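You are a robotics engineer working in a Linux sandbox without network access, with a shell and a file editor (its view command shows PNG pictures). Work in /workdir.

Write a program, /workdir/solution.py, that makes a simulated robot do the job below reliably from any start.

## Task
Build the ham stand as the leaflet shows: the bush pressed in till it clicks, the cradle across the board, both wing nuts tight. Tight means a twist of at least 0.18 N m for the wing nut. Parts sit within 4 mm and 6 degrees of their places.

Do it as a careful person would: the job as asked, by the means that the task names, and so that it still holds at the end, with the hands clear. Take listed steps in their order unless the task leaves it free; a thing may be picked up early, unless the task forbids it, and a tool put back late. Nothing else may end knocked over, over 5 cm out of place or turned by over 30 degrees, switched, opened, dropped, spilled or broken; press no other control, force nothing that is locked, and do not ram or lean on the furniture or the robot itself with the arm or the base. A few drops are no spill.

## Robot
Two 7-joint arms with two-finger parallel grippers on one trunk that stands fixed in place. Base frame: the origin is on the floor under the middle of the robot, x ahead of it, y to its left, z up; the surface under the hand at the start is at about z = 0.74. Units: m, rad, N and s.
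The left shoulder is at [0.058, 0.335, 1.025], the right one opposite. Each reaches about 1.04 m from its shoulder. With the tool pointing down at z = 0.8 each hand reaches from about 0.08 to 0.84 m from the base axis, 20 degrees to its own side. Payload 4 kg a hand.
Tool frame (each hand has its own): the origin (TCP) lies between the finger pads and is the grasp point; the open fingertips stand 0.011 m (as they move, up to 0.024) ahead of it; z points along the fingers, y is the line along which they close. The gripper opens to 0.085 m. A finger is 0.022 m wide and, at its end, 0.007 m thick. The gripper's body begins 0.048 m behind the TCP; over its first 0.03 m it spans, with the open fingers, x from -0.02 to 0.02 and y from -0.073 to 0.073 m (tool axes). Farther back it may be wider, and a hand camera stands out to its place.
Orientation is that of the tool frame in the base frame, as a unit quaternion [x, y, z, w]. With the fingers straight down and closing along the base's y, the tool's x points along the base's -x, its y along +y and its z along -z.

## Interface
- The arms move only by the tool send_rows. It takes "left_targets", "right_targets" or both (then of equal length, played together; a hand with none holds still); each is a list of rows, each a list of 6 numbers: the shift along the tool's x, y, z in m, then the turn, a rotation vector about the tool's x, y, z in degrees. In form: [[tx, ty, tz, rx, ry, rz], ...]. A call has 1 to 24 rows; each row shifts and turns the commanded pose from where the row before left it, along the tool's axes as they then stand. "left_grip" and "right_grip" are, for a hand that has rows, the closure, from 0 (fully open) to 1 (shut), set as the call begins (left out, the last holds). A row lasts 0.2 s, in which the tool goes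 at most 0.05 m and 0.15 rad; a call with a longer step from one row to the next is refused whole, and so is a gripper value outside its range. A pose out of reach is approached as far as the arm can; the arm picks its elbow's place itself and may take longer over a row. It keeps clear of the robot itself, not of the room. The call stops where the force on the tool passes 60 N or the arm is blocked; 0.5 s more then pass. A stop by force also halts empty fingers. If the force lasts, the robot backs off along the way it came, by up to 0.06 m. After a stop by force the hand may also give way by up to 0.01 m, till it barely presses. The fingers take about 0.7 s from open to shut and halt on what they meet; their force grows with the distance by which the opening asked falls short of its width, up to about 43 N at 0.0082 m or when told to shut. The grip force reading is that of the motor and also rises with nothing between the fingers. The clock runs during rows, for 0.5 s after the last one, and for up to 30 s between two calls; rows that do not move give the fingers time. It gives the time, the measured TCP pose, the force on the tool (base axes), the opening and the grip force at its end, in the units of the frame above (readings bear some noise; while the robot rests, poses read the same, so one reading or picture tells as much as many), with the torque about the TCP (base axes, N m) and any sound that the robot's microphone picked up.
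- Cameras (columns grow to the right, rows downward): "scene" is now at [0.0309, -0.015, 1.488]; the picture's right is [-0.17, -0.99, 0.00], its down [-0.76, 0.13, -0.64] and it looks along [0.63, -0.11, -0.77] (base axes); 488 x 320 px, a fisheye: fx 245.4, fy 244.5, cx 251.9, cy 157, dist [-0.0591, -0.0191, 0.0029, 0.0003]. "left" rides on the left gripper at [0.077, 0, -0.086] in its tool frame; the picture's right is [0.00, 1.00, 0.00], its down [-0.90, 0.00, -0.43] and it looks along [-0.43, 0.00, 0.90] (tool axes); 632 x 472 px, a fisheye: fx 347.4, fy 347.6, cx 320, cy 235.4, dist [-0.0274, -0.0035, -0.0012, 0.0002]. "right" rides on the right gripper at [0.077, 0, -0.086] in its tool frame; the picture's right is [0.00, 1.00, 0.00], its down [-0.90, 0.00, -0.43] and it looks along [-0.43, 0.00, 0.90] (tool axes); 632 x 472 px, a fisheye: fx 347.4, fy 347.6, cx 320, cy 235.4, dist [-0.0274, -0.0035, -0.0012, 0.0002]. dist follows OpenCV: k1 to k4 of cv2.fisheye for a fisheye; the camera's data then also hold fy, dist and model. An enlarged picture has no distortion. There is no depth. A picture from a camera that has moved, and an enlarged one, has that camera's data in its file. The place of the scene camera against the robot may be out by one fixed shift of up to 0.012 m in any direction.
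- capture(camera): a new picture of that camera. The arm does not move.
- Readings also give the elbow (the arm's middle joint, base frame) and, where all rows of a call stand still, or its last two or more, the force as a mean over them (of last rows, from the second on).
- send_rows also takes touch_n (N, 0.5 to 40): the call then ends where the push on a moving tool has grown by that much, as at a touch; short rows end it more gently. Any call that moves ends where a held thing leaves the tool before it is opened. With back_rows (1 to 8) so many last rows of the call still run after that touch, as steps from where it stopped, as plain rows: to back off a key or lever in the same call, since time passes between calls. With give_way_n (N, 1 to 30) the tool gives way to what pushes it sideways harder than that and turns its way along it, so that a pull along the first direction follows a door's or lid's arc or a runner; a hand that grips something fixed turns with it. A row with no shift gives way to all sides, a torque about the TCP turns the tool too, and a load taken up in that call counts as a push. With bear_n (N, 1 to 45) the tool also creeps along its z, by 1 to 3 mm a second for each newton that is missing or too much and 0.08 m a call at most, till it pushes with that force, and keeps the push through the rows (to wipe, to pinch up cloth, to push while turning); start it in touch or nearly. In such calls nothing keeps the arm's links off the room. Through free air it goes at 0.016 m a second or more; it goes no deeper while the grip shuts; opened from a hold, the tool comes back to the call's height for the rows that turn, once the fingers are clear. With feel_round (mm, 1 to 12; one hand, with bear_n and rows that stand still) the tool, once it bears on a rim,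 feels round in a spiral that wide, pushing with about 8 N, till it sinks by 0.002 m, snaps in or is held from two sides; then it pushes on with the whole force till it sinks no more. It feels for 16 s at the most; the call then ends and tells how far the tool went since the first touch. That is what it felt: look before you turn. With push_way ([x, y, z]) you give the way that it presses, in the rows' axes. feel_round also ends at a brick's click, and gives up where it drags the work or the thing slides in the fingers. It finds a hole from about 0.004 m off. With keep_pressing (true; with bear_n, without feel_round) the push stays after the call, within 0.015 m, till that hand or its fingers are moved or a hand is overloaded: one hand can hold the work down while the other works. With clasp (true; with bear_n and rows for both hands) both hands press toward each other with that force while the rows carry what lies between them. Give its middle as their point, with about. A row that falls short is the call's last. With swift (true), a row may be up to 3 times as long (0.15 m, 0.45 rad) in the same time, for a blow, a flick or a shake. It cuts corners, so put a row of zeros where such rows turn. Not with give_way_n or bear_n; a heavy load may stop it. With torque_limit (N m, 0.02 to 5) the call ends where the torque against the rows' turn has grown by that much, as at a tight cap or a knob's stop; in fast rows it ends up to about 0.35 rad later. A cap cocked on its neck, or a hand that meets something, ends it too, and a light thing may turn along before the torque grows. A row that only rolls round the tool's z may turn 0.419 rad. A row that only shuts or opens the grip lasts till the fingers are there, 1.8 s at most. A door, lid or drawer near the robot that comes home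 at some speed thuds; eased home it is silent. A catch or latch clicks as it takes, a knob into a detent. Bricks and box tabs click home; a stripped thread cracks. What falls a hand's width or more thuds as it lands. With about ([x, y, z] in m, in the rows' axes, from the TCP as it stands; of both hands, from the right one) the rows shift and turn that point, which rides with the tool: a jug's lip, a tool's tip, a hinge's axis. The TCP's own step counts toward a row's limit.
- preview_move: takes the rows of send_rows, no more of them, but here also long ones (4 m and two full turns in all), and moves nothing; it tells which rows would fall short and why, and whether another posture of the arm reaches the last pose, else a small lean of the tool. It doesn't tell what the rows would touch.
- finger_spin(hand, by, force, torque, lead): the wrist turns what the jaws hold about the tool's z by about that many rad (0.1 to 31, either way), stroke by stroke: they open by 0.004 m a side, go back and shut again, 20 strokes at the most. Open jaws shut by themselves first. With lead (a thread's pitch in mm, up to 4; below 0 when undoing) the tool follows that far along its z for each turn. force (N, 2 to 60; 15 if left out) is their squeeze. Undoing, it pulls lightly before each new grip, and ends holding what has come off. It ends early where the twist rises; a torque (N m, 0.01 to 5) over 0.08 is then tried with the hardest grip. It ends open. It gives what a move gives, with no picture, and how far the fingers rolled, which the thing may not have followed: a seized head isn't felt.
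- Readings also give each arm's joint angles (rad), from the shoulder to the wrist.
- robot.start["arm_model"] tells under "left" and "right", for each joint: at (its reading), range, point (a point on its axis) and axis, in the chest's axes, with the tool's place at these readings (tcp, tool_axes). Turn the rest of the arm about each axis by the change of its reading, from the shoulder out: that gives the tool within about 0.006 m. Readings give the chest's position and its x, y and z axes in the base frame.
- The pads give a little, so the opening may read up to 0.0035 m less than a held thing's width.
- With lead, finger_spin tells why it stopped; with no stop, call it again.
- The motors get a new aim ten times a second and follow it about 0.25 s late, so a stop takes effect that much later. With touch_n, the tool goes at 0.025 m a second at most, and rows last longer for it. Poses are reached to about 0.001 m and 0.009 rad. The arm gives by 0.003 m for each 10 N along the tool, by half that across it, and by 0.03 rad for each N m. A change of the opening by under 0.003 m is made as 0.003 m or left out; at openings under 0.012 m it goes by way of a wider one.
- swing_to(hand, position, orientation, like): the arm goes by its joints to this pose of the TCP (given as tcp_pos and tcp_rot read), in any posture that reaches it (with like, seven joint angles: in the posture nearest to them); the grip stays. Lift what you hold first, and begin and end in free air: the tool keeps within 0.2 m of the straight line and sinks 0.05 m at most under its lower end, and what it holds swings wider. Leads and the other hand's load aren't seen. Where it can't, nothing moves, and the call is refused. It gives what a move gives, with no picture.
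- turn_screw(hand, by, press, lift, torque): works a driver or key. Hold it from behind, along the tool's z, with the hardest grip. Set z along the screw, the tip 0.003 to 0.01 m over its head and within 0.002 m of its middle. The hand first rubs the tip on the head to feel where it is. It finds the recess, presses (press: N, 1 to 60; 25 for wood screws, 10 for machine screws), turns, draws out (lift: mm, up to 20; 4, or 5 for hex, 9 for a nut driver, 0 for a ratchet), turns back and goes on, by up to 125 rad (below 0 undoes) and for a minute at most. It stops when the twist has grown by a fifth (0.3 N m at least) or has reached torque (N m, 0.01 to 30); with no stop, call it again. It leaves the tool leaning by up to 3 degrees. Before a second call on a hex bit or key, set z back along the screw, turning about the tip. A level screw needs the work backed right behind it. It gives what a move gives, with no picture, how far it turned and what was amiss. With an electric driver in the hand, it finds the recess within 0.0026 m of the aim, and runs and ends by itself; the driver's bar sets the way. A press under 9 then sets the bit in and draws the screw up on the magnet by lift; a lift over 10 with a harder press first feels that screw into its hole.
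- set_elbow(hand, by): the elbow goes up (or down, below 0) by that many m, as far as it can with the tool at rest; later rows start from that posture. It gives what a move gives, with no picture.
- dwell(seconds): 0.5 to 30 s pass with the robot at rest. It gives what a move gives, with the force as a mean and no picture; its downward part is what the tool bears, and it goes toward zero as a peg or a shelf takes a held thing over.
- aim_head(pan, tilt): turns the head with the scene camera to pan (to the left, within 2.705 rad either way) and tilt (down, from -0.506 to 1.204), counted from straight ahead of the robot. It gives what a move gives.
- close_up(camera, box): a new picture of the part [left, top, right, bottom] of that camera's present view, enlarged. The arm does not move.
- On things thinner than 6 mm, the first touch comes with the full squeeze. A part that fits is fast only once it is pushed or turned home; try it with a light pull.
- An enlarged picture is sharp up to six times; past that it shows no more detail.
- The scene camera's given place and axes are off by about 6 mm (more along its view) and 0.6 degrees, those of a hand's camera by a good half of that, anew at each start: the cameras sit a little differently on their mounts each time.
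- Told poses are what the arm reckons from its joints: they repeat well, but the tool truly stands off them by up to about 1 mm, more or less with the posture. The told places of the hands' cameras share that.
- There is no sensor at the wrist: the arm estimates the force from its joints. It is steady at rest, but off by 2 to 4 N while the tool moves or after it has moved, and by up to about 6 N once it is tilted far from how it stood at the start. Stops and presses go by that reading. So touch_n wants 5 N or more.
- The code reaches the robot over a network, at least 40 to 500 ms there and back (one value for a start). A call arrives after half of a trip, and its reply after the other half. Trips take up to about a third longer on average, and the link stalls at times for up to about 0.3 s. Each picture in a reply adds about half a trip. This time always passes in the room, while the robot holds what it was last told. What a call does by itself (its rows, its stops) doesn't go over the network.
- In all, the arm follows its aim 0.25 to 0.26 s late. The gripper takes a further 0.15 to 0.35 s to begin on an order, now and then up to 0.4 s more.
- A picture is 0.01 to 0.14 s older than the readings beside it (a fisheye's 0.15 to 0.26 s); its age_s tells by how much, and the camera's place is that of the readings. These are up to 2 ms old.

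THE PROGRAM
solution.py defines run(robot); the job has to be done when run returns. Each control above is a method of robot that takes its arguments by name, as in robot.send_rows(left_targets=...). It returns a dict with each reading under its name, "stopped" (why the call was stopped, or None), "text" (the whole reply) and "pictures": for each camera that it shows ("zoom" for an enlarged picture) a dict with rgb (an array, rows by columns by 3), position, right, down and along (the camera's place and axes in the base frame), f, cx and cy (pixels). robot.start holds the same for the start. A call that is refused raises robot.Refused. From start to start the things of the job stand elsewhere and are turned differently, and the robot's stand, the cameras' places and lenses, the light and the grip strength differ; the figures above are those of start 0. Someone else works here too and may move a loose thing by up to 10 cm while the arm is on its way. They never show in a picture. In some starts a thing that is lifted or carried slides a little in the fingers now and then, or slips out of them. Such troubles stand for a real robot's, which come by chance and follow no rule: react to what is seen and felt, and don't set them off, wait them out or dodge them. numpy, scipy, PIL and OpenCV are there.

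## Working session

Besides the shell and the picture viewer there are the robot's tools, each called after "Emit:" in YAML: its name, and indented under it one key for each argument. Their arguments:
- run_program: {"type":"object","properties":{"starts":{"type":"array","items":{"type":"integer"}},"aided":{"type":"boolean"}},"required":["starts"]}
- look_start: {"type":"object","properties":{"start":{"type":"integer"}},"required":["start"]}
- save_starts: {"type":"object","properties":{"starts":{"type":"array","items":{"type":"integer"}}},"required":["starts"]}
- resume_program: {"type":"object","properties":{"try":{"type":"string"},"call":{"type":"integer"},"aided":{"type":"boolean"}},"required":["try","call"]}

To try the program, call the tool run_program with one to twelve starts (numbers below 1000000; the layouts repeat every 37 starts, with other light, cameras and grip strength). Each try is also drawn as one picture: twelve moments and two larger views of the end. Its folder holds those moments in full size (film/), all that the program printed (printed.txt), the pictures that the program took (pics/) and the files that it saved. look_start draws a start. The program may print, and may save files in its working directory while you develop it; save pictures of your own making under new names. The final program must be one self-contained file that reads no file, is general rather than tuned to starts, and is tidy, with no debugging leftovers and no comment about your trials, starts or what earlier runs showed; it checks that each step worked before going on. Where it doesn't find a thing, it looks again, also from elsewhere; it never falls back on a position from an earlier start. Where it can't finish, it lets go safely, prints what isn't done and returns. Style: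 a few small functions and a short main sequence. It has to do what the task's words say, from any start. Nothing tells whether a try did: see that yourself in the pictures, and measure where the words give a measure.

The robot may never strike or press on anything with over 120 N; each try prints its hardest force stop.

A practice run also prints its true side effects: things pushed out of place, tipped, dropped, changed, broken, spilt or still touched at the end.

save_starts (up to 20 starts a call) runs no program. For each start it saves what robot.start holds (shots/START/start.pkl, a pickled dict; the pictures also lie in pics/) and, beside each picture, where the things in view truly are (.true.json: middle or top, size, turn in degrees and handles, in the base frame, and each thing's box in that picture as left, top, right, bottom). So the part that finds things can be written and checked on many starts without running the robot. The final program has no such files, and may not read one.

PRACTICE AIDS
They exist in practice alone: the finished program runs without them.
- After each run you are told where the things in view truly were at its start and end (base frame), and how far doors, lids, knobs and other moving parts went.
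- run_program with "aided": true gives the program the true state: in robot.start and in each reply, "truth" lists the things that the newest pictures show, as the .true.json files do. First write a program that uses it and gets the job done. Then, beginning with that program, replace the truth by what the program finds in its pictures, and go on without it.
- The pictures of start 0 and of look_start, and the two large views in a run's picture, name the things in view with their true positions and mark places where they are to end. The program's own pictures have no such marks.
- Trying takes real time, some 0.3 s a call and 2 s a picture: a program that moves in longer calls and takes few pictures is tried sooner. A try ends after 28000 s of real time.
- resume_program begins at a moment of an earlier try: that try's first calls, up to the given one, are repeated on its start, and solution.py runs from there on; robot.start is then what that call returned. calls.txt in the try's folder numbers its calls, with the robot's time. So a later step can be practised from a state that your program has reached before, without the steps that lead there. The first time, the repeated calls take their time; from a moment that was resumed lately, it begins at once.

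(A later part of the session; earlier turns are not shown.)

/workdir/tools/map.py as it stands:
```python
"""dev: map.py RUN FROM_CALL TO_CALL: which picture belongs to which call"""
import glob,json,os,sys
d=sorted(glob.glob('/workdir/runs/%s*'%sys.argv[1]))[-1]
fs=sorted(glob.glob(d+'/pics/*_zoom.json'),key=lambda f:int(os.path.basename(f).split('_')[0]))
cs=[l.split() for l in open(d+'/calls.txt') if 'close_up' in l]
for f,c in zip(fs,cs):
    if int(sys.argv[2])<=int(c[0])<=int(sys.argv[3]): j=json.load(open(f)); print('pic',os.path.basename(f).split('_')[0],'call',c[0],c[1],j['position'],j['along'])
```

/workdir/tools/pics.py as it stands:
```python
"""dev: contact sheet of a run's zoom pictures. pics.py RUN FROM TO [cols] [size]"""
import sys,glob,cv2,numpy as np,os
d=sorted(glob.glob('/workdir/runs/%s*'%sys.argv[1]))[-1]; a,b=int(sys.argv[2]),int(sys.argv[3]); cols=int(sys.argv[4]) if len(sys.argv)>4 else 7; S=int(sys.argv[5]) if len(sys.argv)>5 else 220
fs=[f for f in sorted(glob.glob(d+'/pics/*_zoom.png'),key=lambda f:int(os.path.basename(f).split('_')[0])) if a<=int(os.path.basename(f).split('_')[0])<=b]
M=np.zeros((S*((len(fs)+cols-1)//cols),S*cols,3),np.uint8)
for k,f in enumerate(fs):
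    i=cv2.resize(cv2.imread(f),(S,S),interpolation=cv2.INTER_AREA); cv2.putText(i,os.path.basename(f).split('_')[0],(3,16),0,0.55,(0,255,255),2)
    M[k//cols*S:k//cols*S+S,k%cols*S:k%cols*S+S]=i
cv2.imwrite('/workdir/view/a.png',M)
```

View /workdir/view/b.png

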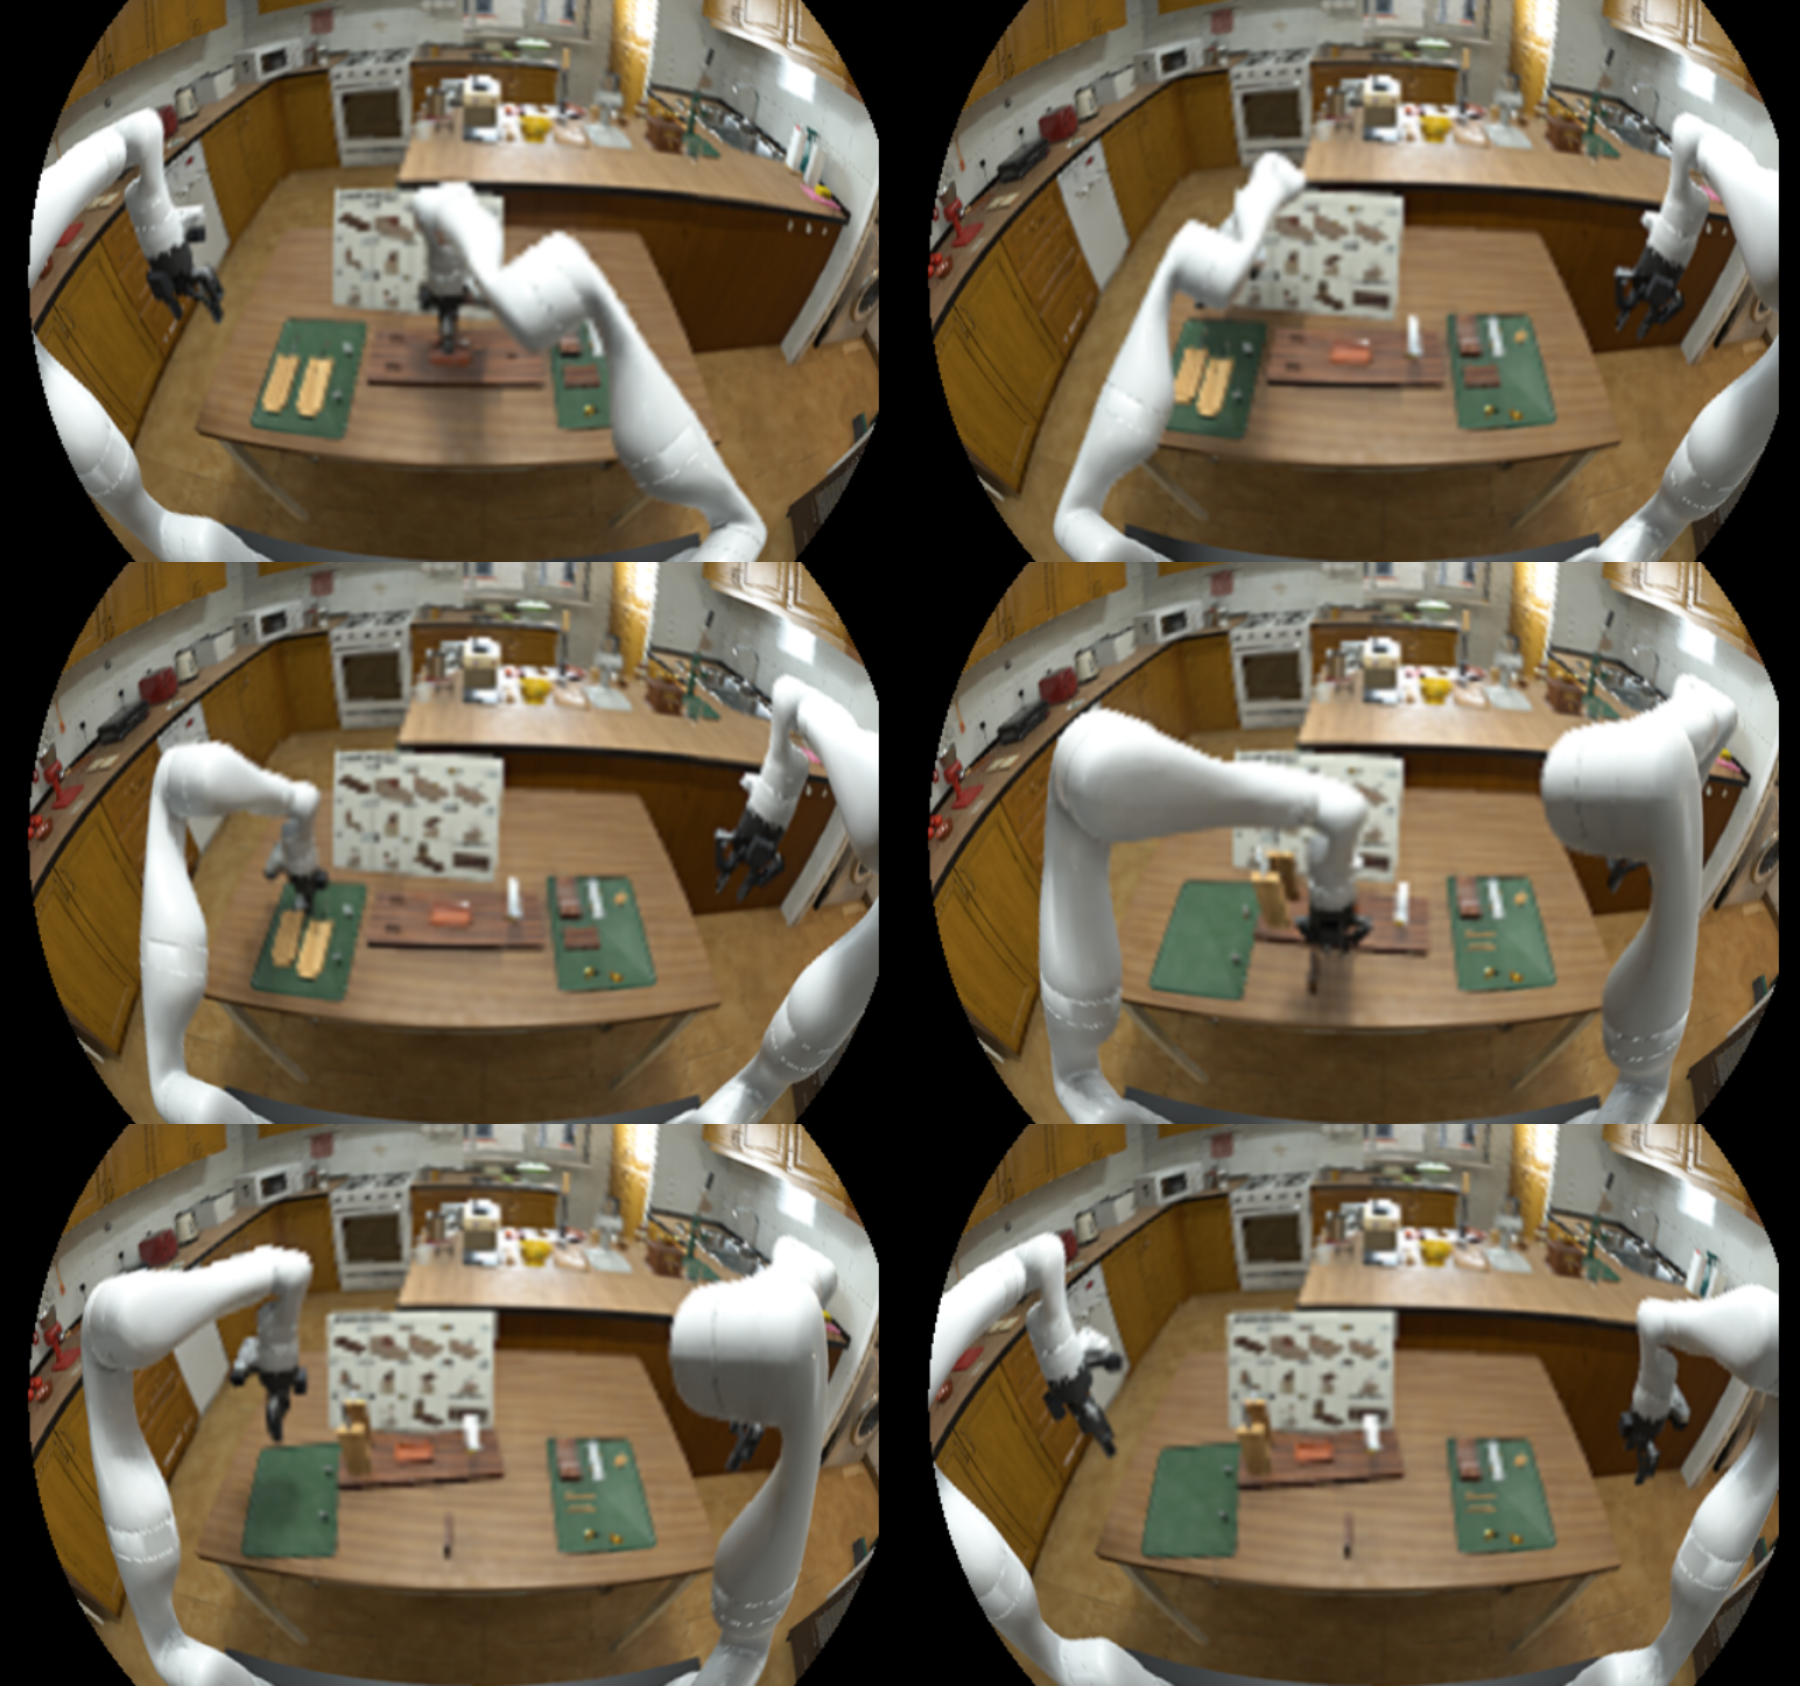

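View /workdir/view/a.png

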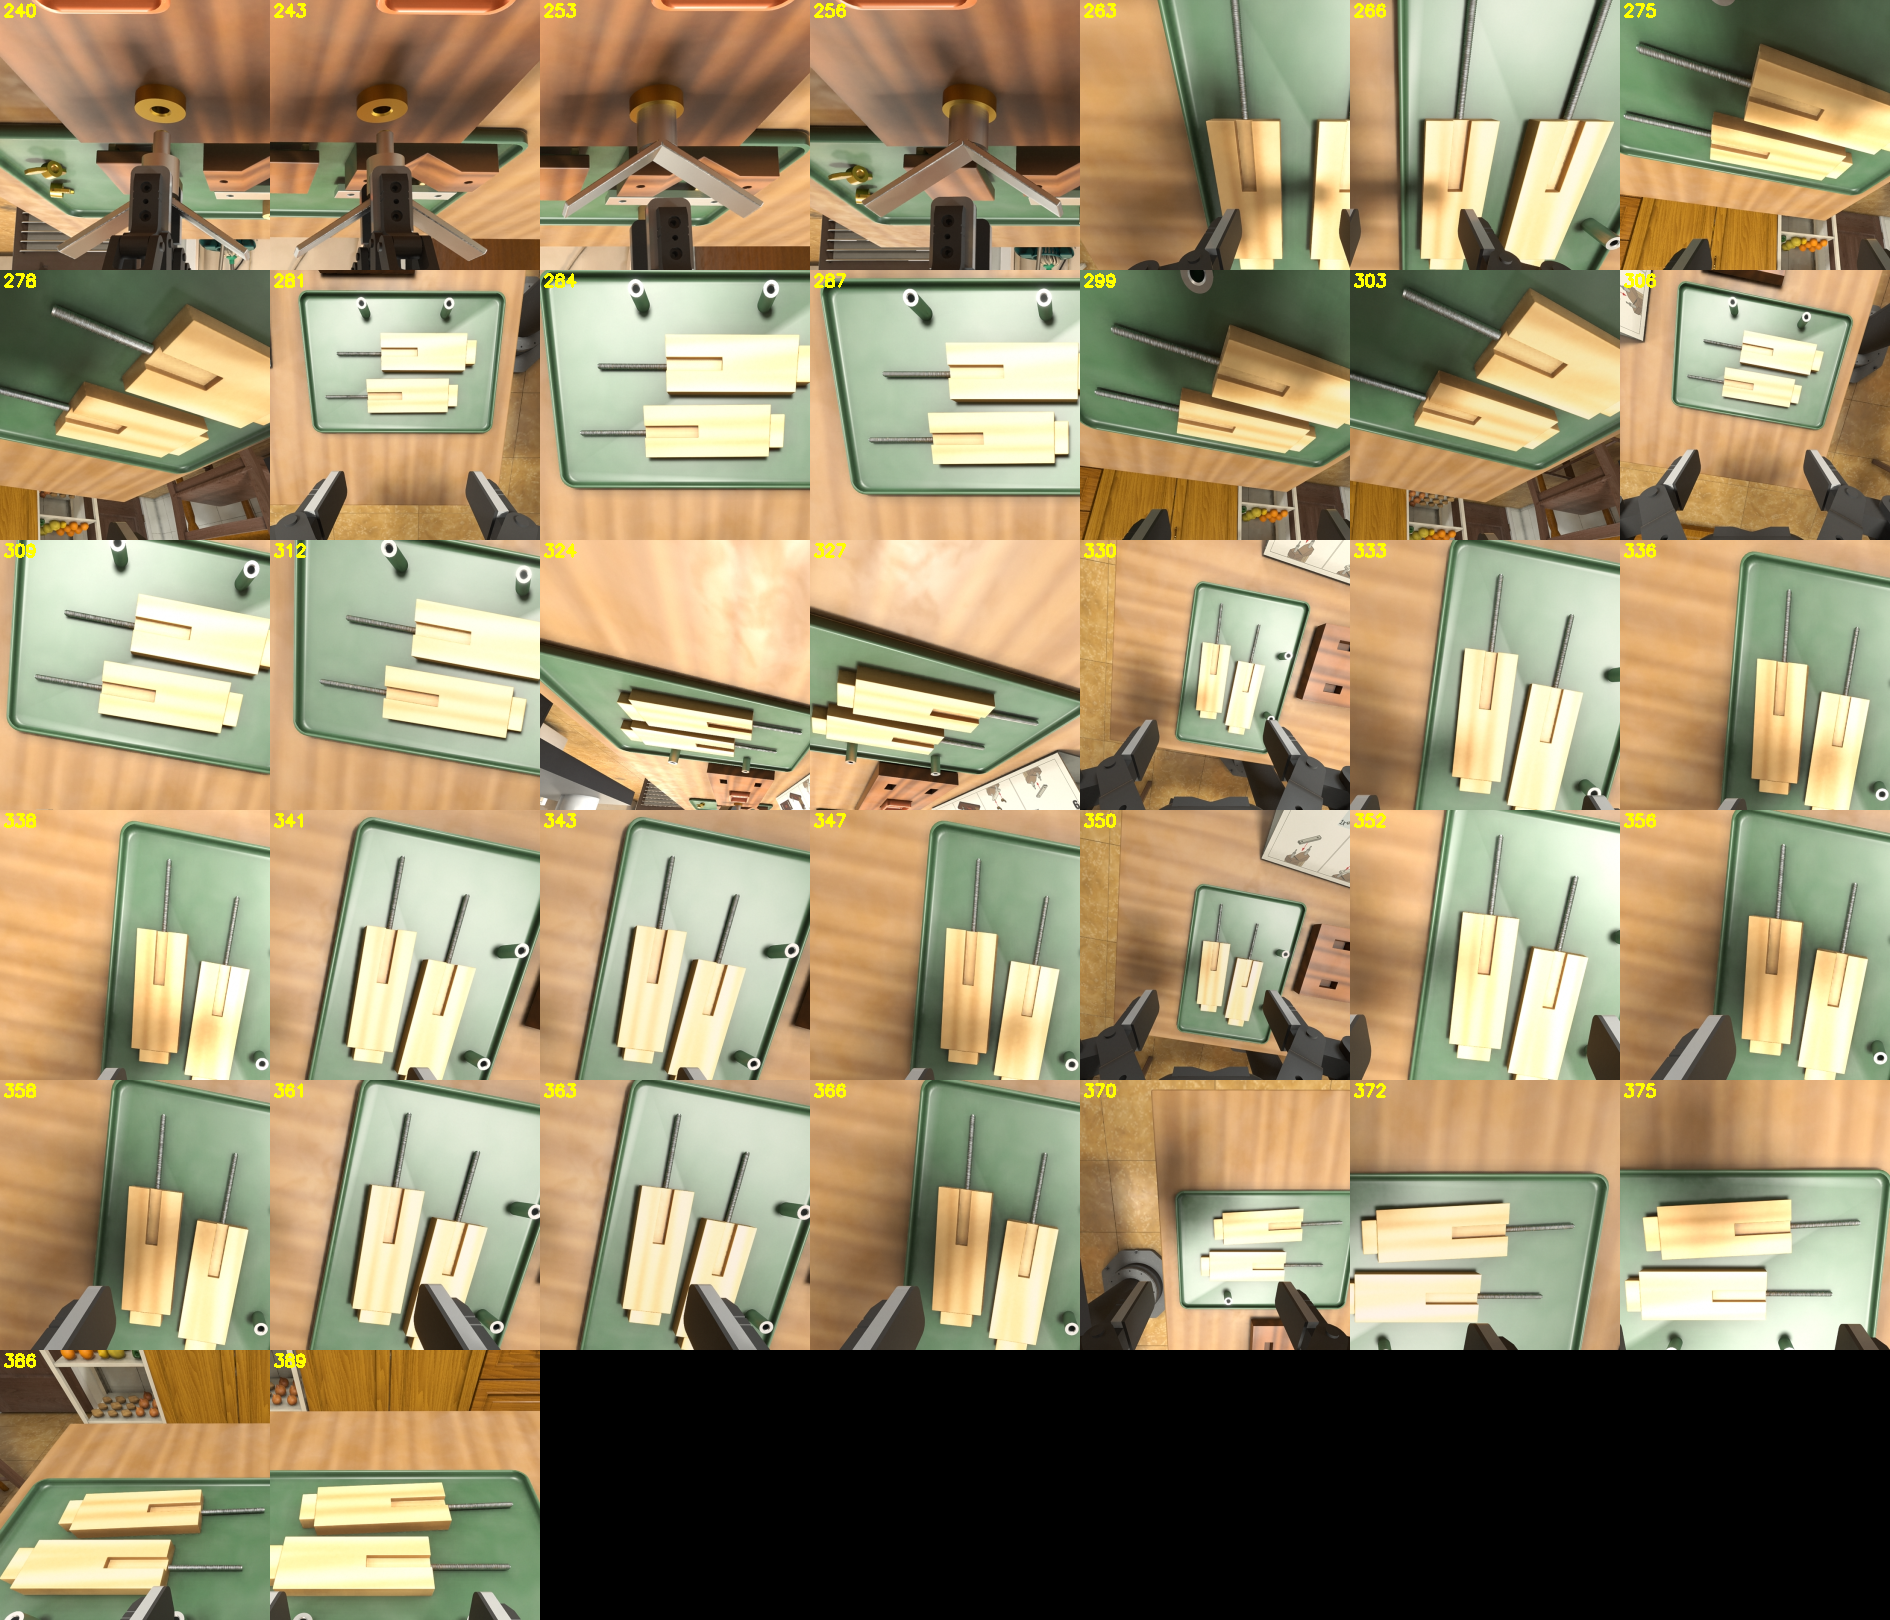

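```bash
cd /workdir; python3 tools/pics.py 078_start35 400 496 5 360; cp view/a.png view/b.png; python3 tools/pics.py 078_start35 610 668 6 300; sed -n 340,445p runs/078_start35/calls.txt | awk '{printf "%s:%s:%s  ", $1,$2,$4} END{print ""}'
```

```text
340:789.7:send_rows  341:790.8:dwell  342:790.9:close_up  343:806.5:send_rows  344:809.3:swing_to  345:810.3:send_rows  346:812.9:send_rows  347:814.6:send_rows  348:816.0:send_rows  349:819.1:send_rows  350:821.5:send_rows  351:826.9:swing_to  352:828.9:send_rows  353:830.0:dwell  354:830.1:close_up  355:831.5:send_rows  356:832.6:dwell  357:832.7:close_up  358:843.1:swing_to  359:846.1:send_rows  360:853.9:swing_to  361:854.9:send_rows  362:856.0:dwell  363:856.1:close_up  364:857.3:send_rows  365:858.4:dwell  366:858.5:close_up  367:865.6:send_rows  368:868.4:send_rows  369:870.4:send_rows  370:872.0:send_rows  371:873.2:send_rows  372:874.4:send_rows  373:874.5:preview_move  374:880.3:send_rows  375:885.1:swing_to  376:888.5:send_rows  377:889.6:dwell  378:889.7:close_up  379:894.9:swing_to  380:896.2:send_rows  381:897.4:dwell  382:897.4:close_up  383:899.3:send_rows  384:900.4:dwell  385:900.5:close_up  386:904.9:send_rows  387:906.3:send_rows  388:907.7:send_rows  389:909.0:send_rows  390:910.6:send_rows  391:911.6:send_rows  392:913.0:send_rows  393:914.6:send_rows  394:916.0:send_rows  395:916.8:send_rows  396:917.9:dwell  397:918.0:close_up  398:919.8:send_rows  399:920.9:dwell  400:921.0:close_up  401:926.5:swing_to  402:929.2:send_rows  403:932.2:swing_to  404:934.6:swing_to  405:940.3:swing_to  406:941.4:send_rows  407:942.5:dwell  408:942.5:close_up  409:943.8:send_rows  410:944.9:dwell  411:945.0:close_up  412:952.3:send_rows  413:955.1:send_rows  414:956.8:send_rows  415:958.0:send_rows  416:960.0:send_rows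  417:968.6:swing_to  418:977.2:send_rows  419:978.3:dwell  420:978.4:close_up  421:981.6:send_rows  422:982.9:send_rows  423:984.1:send_rows  424:985.5:send_rows  425:987.1:send_rows  426:989.8:send_rows  427:996.1:swing_to  428:997.5:send_rows  429:998.5:send_rows  430:999.6:dwell  431:999.7:close_up  432:1000.9:send_rows  433:1002.0:dwell  434:1002.1:close_up  435:1004.7:send_rows  436:1007.3:send_rows  437:1008.5:send_rows  438:1009.7:send_rows  439:1010.9:send_rows  440:1014.7:swing_to  441:1017.3:send_rows  442:1018.4:dwell  443:1018.4:close_up  444:1023.6:swing_to  445:1030.4:swing_to  
```

View /workdir/view/b.png

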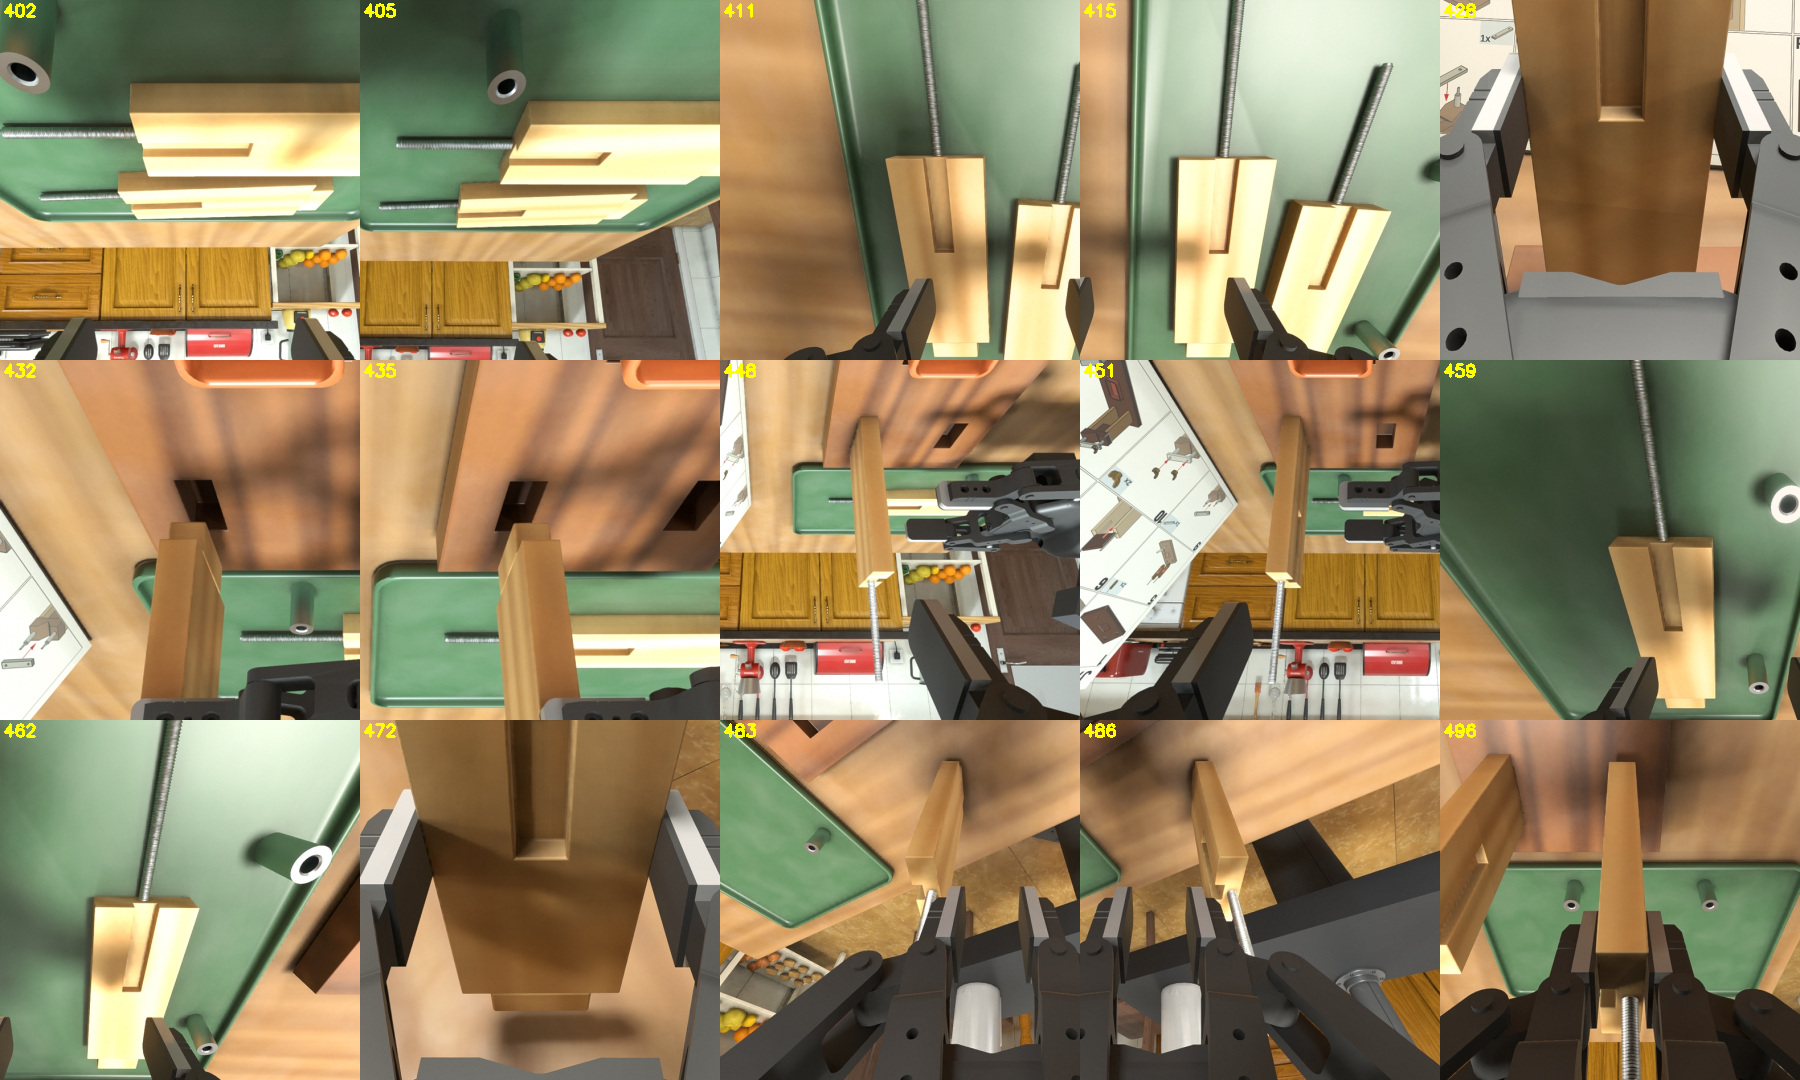

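View /workdir/view/a.png

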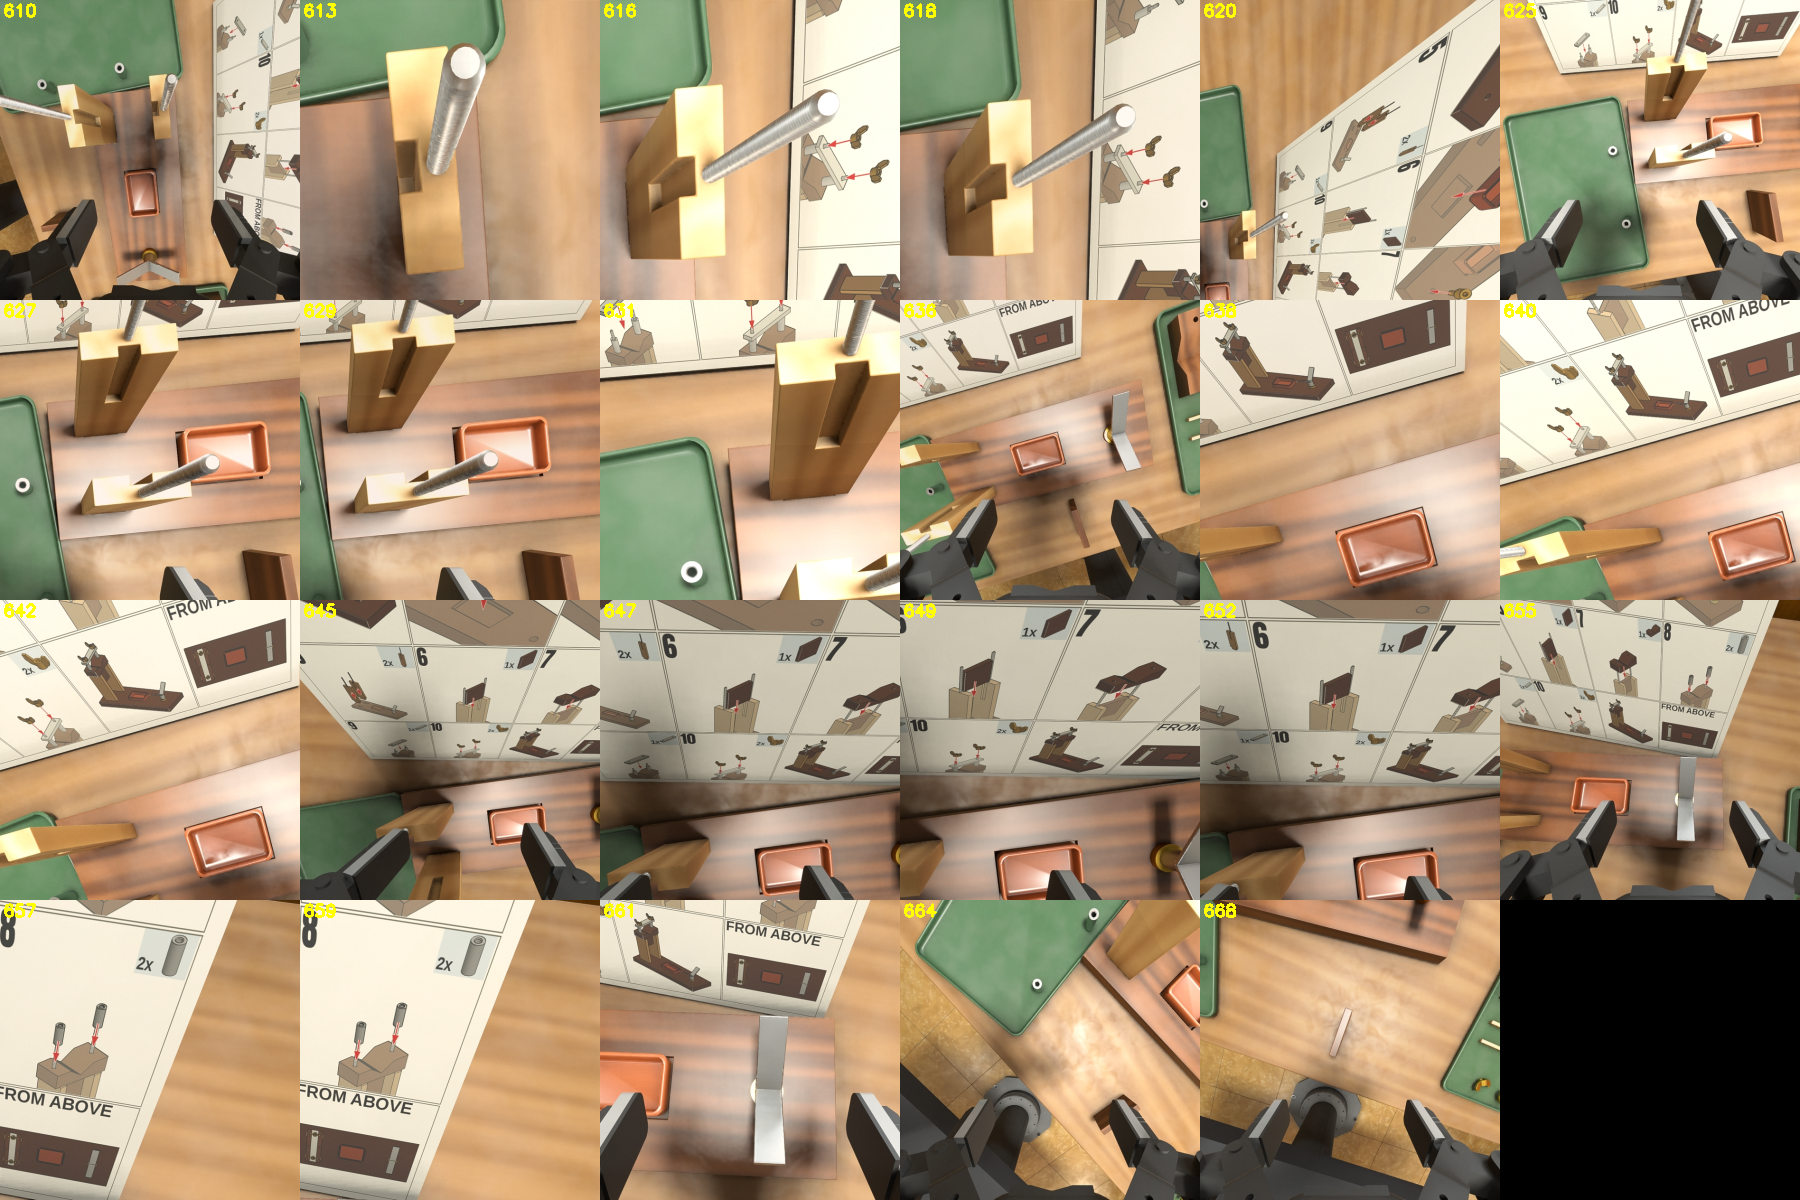

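```bash
cd /workdir; sed -n 458,500p runs/078_start35/calls.txt | awk '{printf "%s:%s:%s  ", $1,$2,$4} END{print ""}'; python3 tools/map.py 078_start35 945 1300; cat src/b_parts.py
```

```text
458:1047.8:send_rows  459:1049.4:send_rows  460:1050.8:send_rows  461:1051.9:send_rows  462:1053.0:dwell  463:1053.0:close_up  464:1054.1:send_rows  465:1055.2:dwell  466:1055.3:close_up  467:1062.1:send_rows  468:1065.1:swing_to  469:1070.0:swing_to  470:1072.9:swing_to  471:1073.9:send_rows  472:1075.0:dwell  473:1075.1:close_up  474:1076.4:send_rows  475:1077.4:dwell  476:1077.5:close_up  477:1079.2:send_rows  478:1082.0:send_rows  479:1084.1:send_rows  480:1085.3:send_rows  481:1088.4:swing_to  482:1094.6:swing_to  483:1096.4:send_rows  484:1097.5:dwell  485:1097.8:close_up  486:1099.9:send_rows  487:1101.6:send_rows  488:1102.8:send_rows  489:1104.2:send_rows  490:1106.7:send_rows  491:1112.2:swing_to  492:1113.4:send_rows  493:1116.7:swing_to  494:1117.8:send_rows  495:1118.8:send_rows  496:1119.9:dwell  497:1120.0:close_up  498:1121.1:send_rows  499:1122.2:dwell  500:1122.3:close_up  
pic 1018 call 947 2676.6 [0.6071, 0.1728, 1.0487] [0.0039, -0.9254, -0.3791]
pic 1021 call 950 2679.4 [0.4867, 0.1735, 1.0492] [-0.0031, -0.9228, -0.3852]
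pic 1027 call 956 2697.1 [0.5052, -0.0228, 1.0513] [0.0905, 0.1554, -0.9837]
pic 1030 call 959 2699.5 [0.5653, -0.0595, 1.0521] [0.0932, 0.1621, -0.9824]
pic 1041 call 970 2716.6 [0.7201, 0.2225, 1.1177] [-0.0247, 0.1686, -0.9853]
pic 1052 call 981 2750.9 [0.3484, 0.0047, 1.0532] [0.9073, 0.1627, -0.3876]
pic 1055 call 984 2753.7 [0.3695, -0.1144, 1.0512] [0.9103, 0.1603, -0.3818]
pic 1061 call 990 2772.1 [0.6424, 0.0542, 1.0122] [-0.3289, -0.5547, -0.7642]
pic 1064 call 993 2774.5 [0.5754, 0.0953, 1.0114] [-0.3319, -0.5599, -0.7592]
pic 1076 call 1004 2793.1 [0.7023, 0.3567, 1.0704] [0.0908, -0.644, -0.7596]
pic 1086 call 1014 2828.7 [0.4906, -0.2328, 1.0501] [-0.0054, 0.9242, -0.382]
pic 1089 call 1017 2831.6 [0.6102, -0.2322, 1.0525] [0.0024, 0.9233, -0.3839]
pic 1095 call 1023 2854.1 [0.6331, 0.0368, 1.0013] [-0.2806, -0.4882, -0.8264]
pic 1098 call 1026 2857.2 [0.5717, 0.0695, 1.0248] [-0.2835, -0.49, -0.8242]
pic 1107 call 1035 2879.3 [0.4944, -0.2316, 1.0503] [0.0018, 0.9239, -0.3827]
pic 1110 call 1038 2882.2 [0.6147, -0.2308, 1.0504] [0.0019, 0.924, -0.3824]
pic 1116 call 1044 2900.2 [0.6774, 0.0951, 0.8844] [-0.4742, -0.8141, -0.3352]
pic 1119 call 1047 2902.6 [0.6018, 0.1392, 0.8836] [-0.4725, -0.8163, -0.3322]
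pic 1130 call 1058 2921.6 [0.7008, 0.3859, 1.0055] [0.1309, -0.9326, -0.3364]
pic 1144 call 1071 2954.8 [0.3192, -0.0004, 1.0081] [0.9662, 0.177, -0.1879]
pic 1147 call 1074 2958.4 [0.3404, -0.1189, 1.0075] [0.9689, 0.1694, -0.1805]
pic 1153 call 1080 2971.9 [0.5233, 0.0147, 1.056] [-0.0361, -0.0697, -0.9969]
pic 1156 call 1083 2974.4 [0.5866, -0.0226, 1.056] [-0.039, -0.0689, -0.9969]
pic 1165 call 1092 2991.8 [0.719, 0.2413, 1.0478] [-0.0068, -0.0814, -0.9967]
pic 1169 call 1096 3001.1 [0.5843, 0.0588, 0.9009] [0.3356, 0.9239, -0.1842]
pic 1172 call 1099 3003.7 [0.697, 0.0184, 0.9021] [0.3364, 0.9237, -0.183]
pic 1176 call 1103 3011.0 [0.641, -0.0078, 0.9676] [-0.0013, 0.9416, -0.3369]
pic 1179 call 1106 3013.6 [0.7163, -0.0083, 0.9563] [-0.0009, 0.9436, -0.3311]
pic 1194 call 1121 3034.1 [0.7247, 0.2408, 1.0471] [0.0253, -0.0699, -0.9972]
pic 1198 call 1125 3041.5 [0.5594, 0.0082, 0.9094] [0.3403, 0.9311, -0.1312]
pic 1201 call 1128 3045.1 [0.7, -0.043, 0.9096] [0.3411, 0.931, -0.1298]
pic 1238 call 1164 3096.4 [0.7399, 0.2413, 1.0479] [0.0187, -0.0739, -0.9971]
pic 1242 call 1168 3103.1 [0.6112, 0.0591, 0.9003] [0.3326, 0.9253, -0.1819]
pic 1245 call 1171 3106.1 [0.7212, 0.0196, 0.901] [0.3391, 0.9233, -0.1804]
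pic 1297 call 1223 3176.5 [0.757, 0.2394, 1.0474] [-0.0099, -0.079, -0.9969]


# ---------------------------------------------------------------- the gripper's shape

def fingertip(width):
    """How far the fingertips stand ahead of the TCP at an opening."""
    return -0.033 + np.sqrt(0.057 ** 2 - (width / 2 - 0.006) ** 2)


@lru_cache(None)
def fingers(opening):
    """The fingers' outer bounds, in the tool frame, at an opening in millimetres."""
    tip, inner = fingertip(opening * MM) / MM, opening / 2
    pads = [box(22, thick, low, high, (0, side * (inner + thick / 2)))
            for thick, low, high in ((7, tip - 10, tip), (15, tip - 38, tip - 10)) for side in (1, -1)]
    link = [(inner, tip - 38), (inner + 22, tip - 38), (inner + 36, -60), (0.3 * inner + 4, -60)]
    return Solid(pads + [Prism(outline, -19, 19, "x") for outline in mirrored(link)], 4)


def pad_sides(opening):
    """The narrow sides of the two pads that face the hand's camera."""
    tip, inner = fingertip(opening * MM) / MM, opening / 2 + 1.64 - 0.0057 * opening
    return Solid([box(0.4, 4.94, tip - 38.7, tip - 5.25, (10.8, side * (inner + 2.47))) for side in (1, -1)], 1)


PALM = Solid([box(40, 146, -78, -56)], 30)
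BODY = Solid([box(40, 146, -78, -48), rod(76, -140, -78), rod(94, -360, -140), box(55, 30, -120, -80, (67.5, 0)),
              box(50, 100, -175, -145, (55, 0))], 12)
BODY_SKIN = BODY.points[~BODY.normals.any(1) | (np.arange(len(BODY.points)) % 5 == 0)]


# ---------------------------------------------------------------- the parts

FIRM = [(0, 8), (0, 14)]
FINE = [(side, bite) for side in (-6, 0, 6) for bite in (2.5, 4.5, 7, 11)]
STANDING, UPSIDE_DOWN = np.eye(4), turn("x", 180)
ON_SIDE, ON_BACK, ON_FRONT = turn("x", 90), turn("y", -90), turn("y", 90)
Pinch = namedtuple("Pinch", "point line width dislike least_bite", defaults=[0])


class Kind:
    """A sort of thing: its shape, the turns that leave it the same, the ways it can lie and be pinched.

    A pinch is a point, the line along which the jaws close, the width there and how little it is liked.
    A hold is where that point comes on the pads: how far to the side and how far behind the tips (the bite).
    The depth is how far the part slides to reach its seat, and the lean how far the hand may well tilt for that.
    Odd rests are those that only a fall leaves it in.
    """

    def __init__(self, name, tint, prisms, spacing, fold=2, flips=False, rests=(STANDING,), odd_rests=(), pinches=(),
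                 holds=FINE, depth=0, rise=20, lean=30, rounded=False, threaded=False):
        self.name, self.tint, self.solid, self.lean = name, tint, Solid(prisms, spacing, rounded), lean
        self.holds, self.depth, self.rise, self.fold, self.flips = holds, depth * MM, (depth + rise) * MM, fold, flips
        self.pinches = [Pinch(*pinch) for pinch in pinches]
        flip = shift(*self.solid.middle) @ UPSIDE_DOWN @ shift(*-self.solid.middle)
        self.twins = np.array([turn("z", 360 * k / fold) @ side for k in range(fold)
                               for side in [STANDING, flip][:1 + flips]])
        self.rests, self.odd_rests = ([self.laid(rest) for rest in some] for some in (rests, odd_rests))
        self.seatings = np.array([turn("z", yaw) for yaw in range(0, 360, 30)]) if threaded else self.twins

    def admit_odd_rests(self):
        self.rests, self.odd_rests = self.rests + self.odd_rests, []

    def laid(self, rest):
        """The pose in which the part lies that way round with its middle over the origin."""
        x, y, _ = carry(rest, self.solid.middle)
        return shift(-x, -y, -carry(rest, self.solid.points)[:, 2].min()) @ rest

    def lays(self, step):
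        """For each rest, every way to lie in it over the origin, turned in steps of so many degrees."""
        spans = [360 / self.fold if abs(rest[2, 2]) > 0.9 else 180 if self.flips else 360 for rest in self.rests]
        return [np.array([turn("z", yaw) @ rest for yaw in np.arange(0, span, step)])
                for rest, span in zip(self.rests, spans)]

    def levelled(self, T):
        """The poses nearest to T in which the part lies in each of its rests, its middle kept; the nearest first."""
        poses = [levelled(T @ shift(*self.solid.middle), rest @ twin) @ shift(*-self.solid.middle)
                 for rest, twin in product(self.rests, self.twins)]
        return sorted(poses, key=lambda pose: swivel(pose, T))

    def lookalikes(self, T):
        """The pose and those, rocked, turned over or end for end, in which the part could lie there as well."""
        poses = [T]
        for flip in (STANDING, turn("x", 180), turn("y", 180), turn("z", 180)):
            turned = T @ shift(*self.solid.middle) @ flip @ shift(*-self.solid.middle)
            for other in self.levelled(turned):
                if swivel(other, turned) < 40 and all(self.skew(other, pose) > 12 for pose in poses):
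                    poses.append(other)
        return poses

    def top(self, T):
        """Some points on the faces that lie uppermost in a pose."""
        points = carry(T, thinned(self.solid.skin[:-len(self.solid.points)], 300))
        return thinned(points[~self.solid.holds(carry(inv(T), points + 2 * MM * UP))
                              & (points[:, 2] > points[:, 2].min() + MM)], 24)

    def skew(self, A, B):
        """The angle between two poses of the part, as far as it shows."""
        return angle(A[:3, 2], B[:3, 2]) if self.fold > 2 and not self.flips else min(swivel(A @ S, B) for S in self.twins)

    @cached_property
    def grips(self):
        """The ways to hold the part: tool poses in its frame, the widths held and how little each is liked."""
        found, points = [], self.solid.strewn(4 * MM)
        for point, line, width, dislike, least in self.pinches:
            line = np.array(line) / norm(line)
            square = Rotation.align_vectors([line], [[0, 1, 0]])[0].as_rotvec()
            for roll, flip, (side, bite) in product(range(0, 360, 15), (0, 180), self.holds):
                G = shift(*np.array(point) * MM) @ twist(np.r_[0, 0, 0, square]) @ turn("y", roll) @ turn("z", flip)
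                G = G @ shift(side * MM, 0, bite * MM - fingertip(width * MM))
                if bite >= least and pinchable(carry(inv(G), points), width):
                    found.append((G, width, dislike + abs(side) / 12 + 3 / bite))
        return [np.array(column) for column in zip(*found)]


def opening_for(width):
    return min(width + 9, 85)


def pinchable(points, width):
    """Whether both pads meet some points, given in the tool frame, at a width at which nothing else does."""
    aside, behind = 11 - np.abs(points[:, 0]) / MM, (fingertip(width * MM) - points[:, 2]) / MM
    held = points[(aside > 0) & (behind > 4) & (aside + behind > 7), 1] / MM
    return min(held.max(initial=0), -held.min(initial=0)) > width / 2 - 1.2 and not any(
        shape.holds(points).any() for shape in (fingers(width + 1), fingers(opening_for(width)), BODY))


X, Y, Z = np.eye(3)
WOOD, CLAY, BRASS = (0, 0.45, -0.45, 0.1), (0.3, 1, -0.6, 0.1), (-0.05, 0.5, -3, -0.5)
STEEL, PAPER, GREEN = (-0.08, 0.08, -0.12, 0.15), (-0.1, 0.2, -0.3, 0.15), (-0.7, -0.05, -0.5, 0.1)
WING = [(6, 1.8), (14.8, 5.3), (18.8, 11.8), (17.9, 19.6), (12.2, 19.5), (6, 10)]
CRADLE_ARM = [(0, 39.3), (51.9, 74.5), (53.6, 72), (0, 35.6)]

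BOARD = Kind("board", WOOD,
             [box(150, 380, -27, 0), box(60, 90, -5, 0.01, (0, 10), cut=True), rod(17.4, -19, 0.01, (0, -125), cut=True),
              *(box(17.3, 37.3, -17.3, 0.01, (x, 135), cut=True) for x in (-42, 42))], 3, fold=1)
TRAY = Kind("tray", GREEN,
            [box(329.5, 224.5, 0, 12, corner=16), box(323, 218, 12.01, 4.2, corner=13, cut=True, taper=0.98)], 6)
LEAFLET = Kind("leaflet", PAPER, [Prism([(-96, 0), (-92, 0), (42, 265), (38, 265)], -210, 210, "y")], 8, fold=1)
HOLDER = Kind("holder", WOOD, [rod(26, 0, 18), rod(11.6, 2, 18.01, cut=True)], 2, fold=12)
DISH = Kind("dish", CLAY,
            [box(55.6, 85.4, 0.3, 19.6, corner=7.7), box(49.9, 79.6, 5, 19.61, corner=6, cut=True)], 2,
            rounded=True, odd_rests=(UPSIDE_DOWN, ON_SIDE), depth=5,
            pinches=[((0, 0, 16), X, 56, 0), ((0, 20, 16), X, 56, 1), ((0, 41.3, 16), Y, 3, 3)])
BUSH = Kind("bush", BRASS,
            [rod(16, 0, 14), rod(30, 14, 23), *bore(10.6, 12.85, 0, 23)], 2,
            fold=12, rests=(STANDING, UPSIDE_DOWN, ON_SIDE), depth=14,
            pinches=[((0, 0, 19.5), X, 30, 0), ((0, 0, 5), X, 16, 1)])
CRADLE = Kind("cradle", STEEL,
              [rod(10, 0, 16), rod(22, 16, 38), *(Prism(arm, -10.9, 10.9, "y") for arm in mirrored(CRADLE_ARM))], 2,
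              rests=(STANDING, ON_SIDE, turn("y", 56)), depth=16,
              pinches=[((0, 0, 34.5), Y, 22, 0), ((0, 0, 25), X, 22, 1), ((38, 0, 63.2), (-35, 0, 52), 3, 3)])
UPRIGHT = Kind("upright", WOOD,
               [box(16, 36, 0, 16), box(16, 56, 16, 156), rod(6, 156, 230.8, (-3, 0)),
                rod(6, 230.8, 232, (-3, 0), taper=0.6), box(6.02, 13.5, 96, 156.01, (5, 0), cut=True)], 3,
               fold=1, rests=(STANDING, ON_BACK, ON_FRONT), odd_rests=(ON_SIDE, inv(ON_SIDE)), holds=FIRM, depth=16, lean=60,
               pinches=[((x, 0, z), Y, 56, abs(z - 90) / 40) for x in (0, 4, -4) for z in (70, 100, 130)]
               + [((0, y, z), X, 16, abs(z - 90) / 40) for y in (-12, 12) for z in (80, 110, 140)])
BRACE = Kind("brace", WOOD,
             [box(78.8, 11.5, 0.25, 57.75)], 2,
             rounded=True, flips=True, rests=(STANDING, ON_SIDE), depth=60, rise=88, lean=22,
             pinches=[((0, 0, 50), Y, 12, 0), ((0, 0, 40), X, 79, 1), ((0, 0, 29), Z, 58, 1)])
SADDLE = Kind("saddle", WOOD,
              [box(120, 50, 0, 26), Prism([(-27.52, 26.01), (0, 10), (27.52, 26.01)], -25.01, 25.01, "y", cut=True),
               *(rod(7.4, -0.01, 26.01, (x, 0), cut=True) for x in (-45, 45))], 2,
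              odd_rests=(UPSIDE_DOWN, ON_SIDE, ON_BACK), depth=76,
              pinches=[((0, 0, 9), Y, 50, 0), ((20, 0, 17), Y, 50, 1), ((40, 0, 13), Y, 50, 5), ((40, 12, 13), Z, 26, 5)])
SLEEVE = Kind("sleeve", STEEL,
              [rod(15, 0, 30), *bore(6.9, 8.6, 0, 30)], 1.5,
              fold=12, flips=True, rests=(STANDING, ON_SIDE), depth=50,
              pinches=[((0, 0, 22), X, 15, 0), ((0, 0, 15), X, 15, 0.5), ((4.5, 0, 15), Z, 30, 2)])
BAR = Kind("bar", STEEL,
           [box(120, 22, 0, 8), *(rod(7.8, -0.01, 8.01, (x, 0), cut=True) for x in (-45, 45))], 2,
           flips=True, depth=20, pinches=[((x, 0, 4), Y, 22, x / 8) for x in (0, 28, 52)])
NUT = Kind("wing nut", BRASS,
           [rod(15, 0, 11), *(Prism(wing, -1.9, 1.9, "y") for wing in mirrored(WING)), *bore(6.6, 8.4, 0, 11)], 1,
           threaded=True, rests=[STANDING] + [ON_SIDE @ turn("z", roll) for roll in (17, 0, -17)],
           holds=list(product((-7, 0, 7), (2.5, 5, 8.2))), depth=6.2, rise=26, lean=60,
           pinches=[((0, 0, 8), Y, 15, 0), ((0, 0, 9), Z, 19, 2), ((0, 4.5, 5.5), Z, 11, 2)]
           + [((0, 0, 12), (1, y, 0), 37, 1, 5) for y in (0.3, 0, -0.3)])
BATTENS = {BRACE: Kind("battens", WOOD, [box(72, 6, 0, 8, (0, y)) for y in (-17, 17)], 3),
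           BAR: Kind("battens", WOOD, [box(6, 30, 0, 8, (x, 0)) for x in (-24, 24)], 3)}
```

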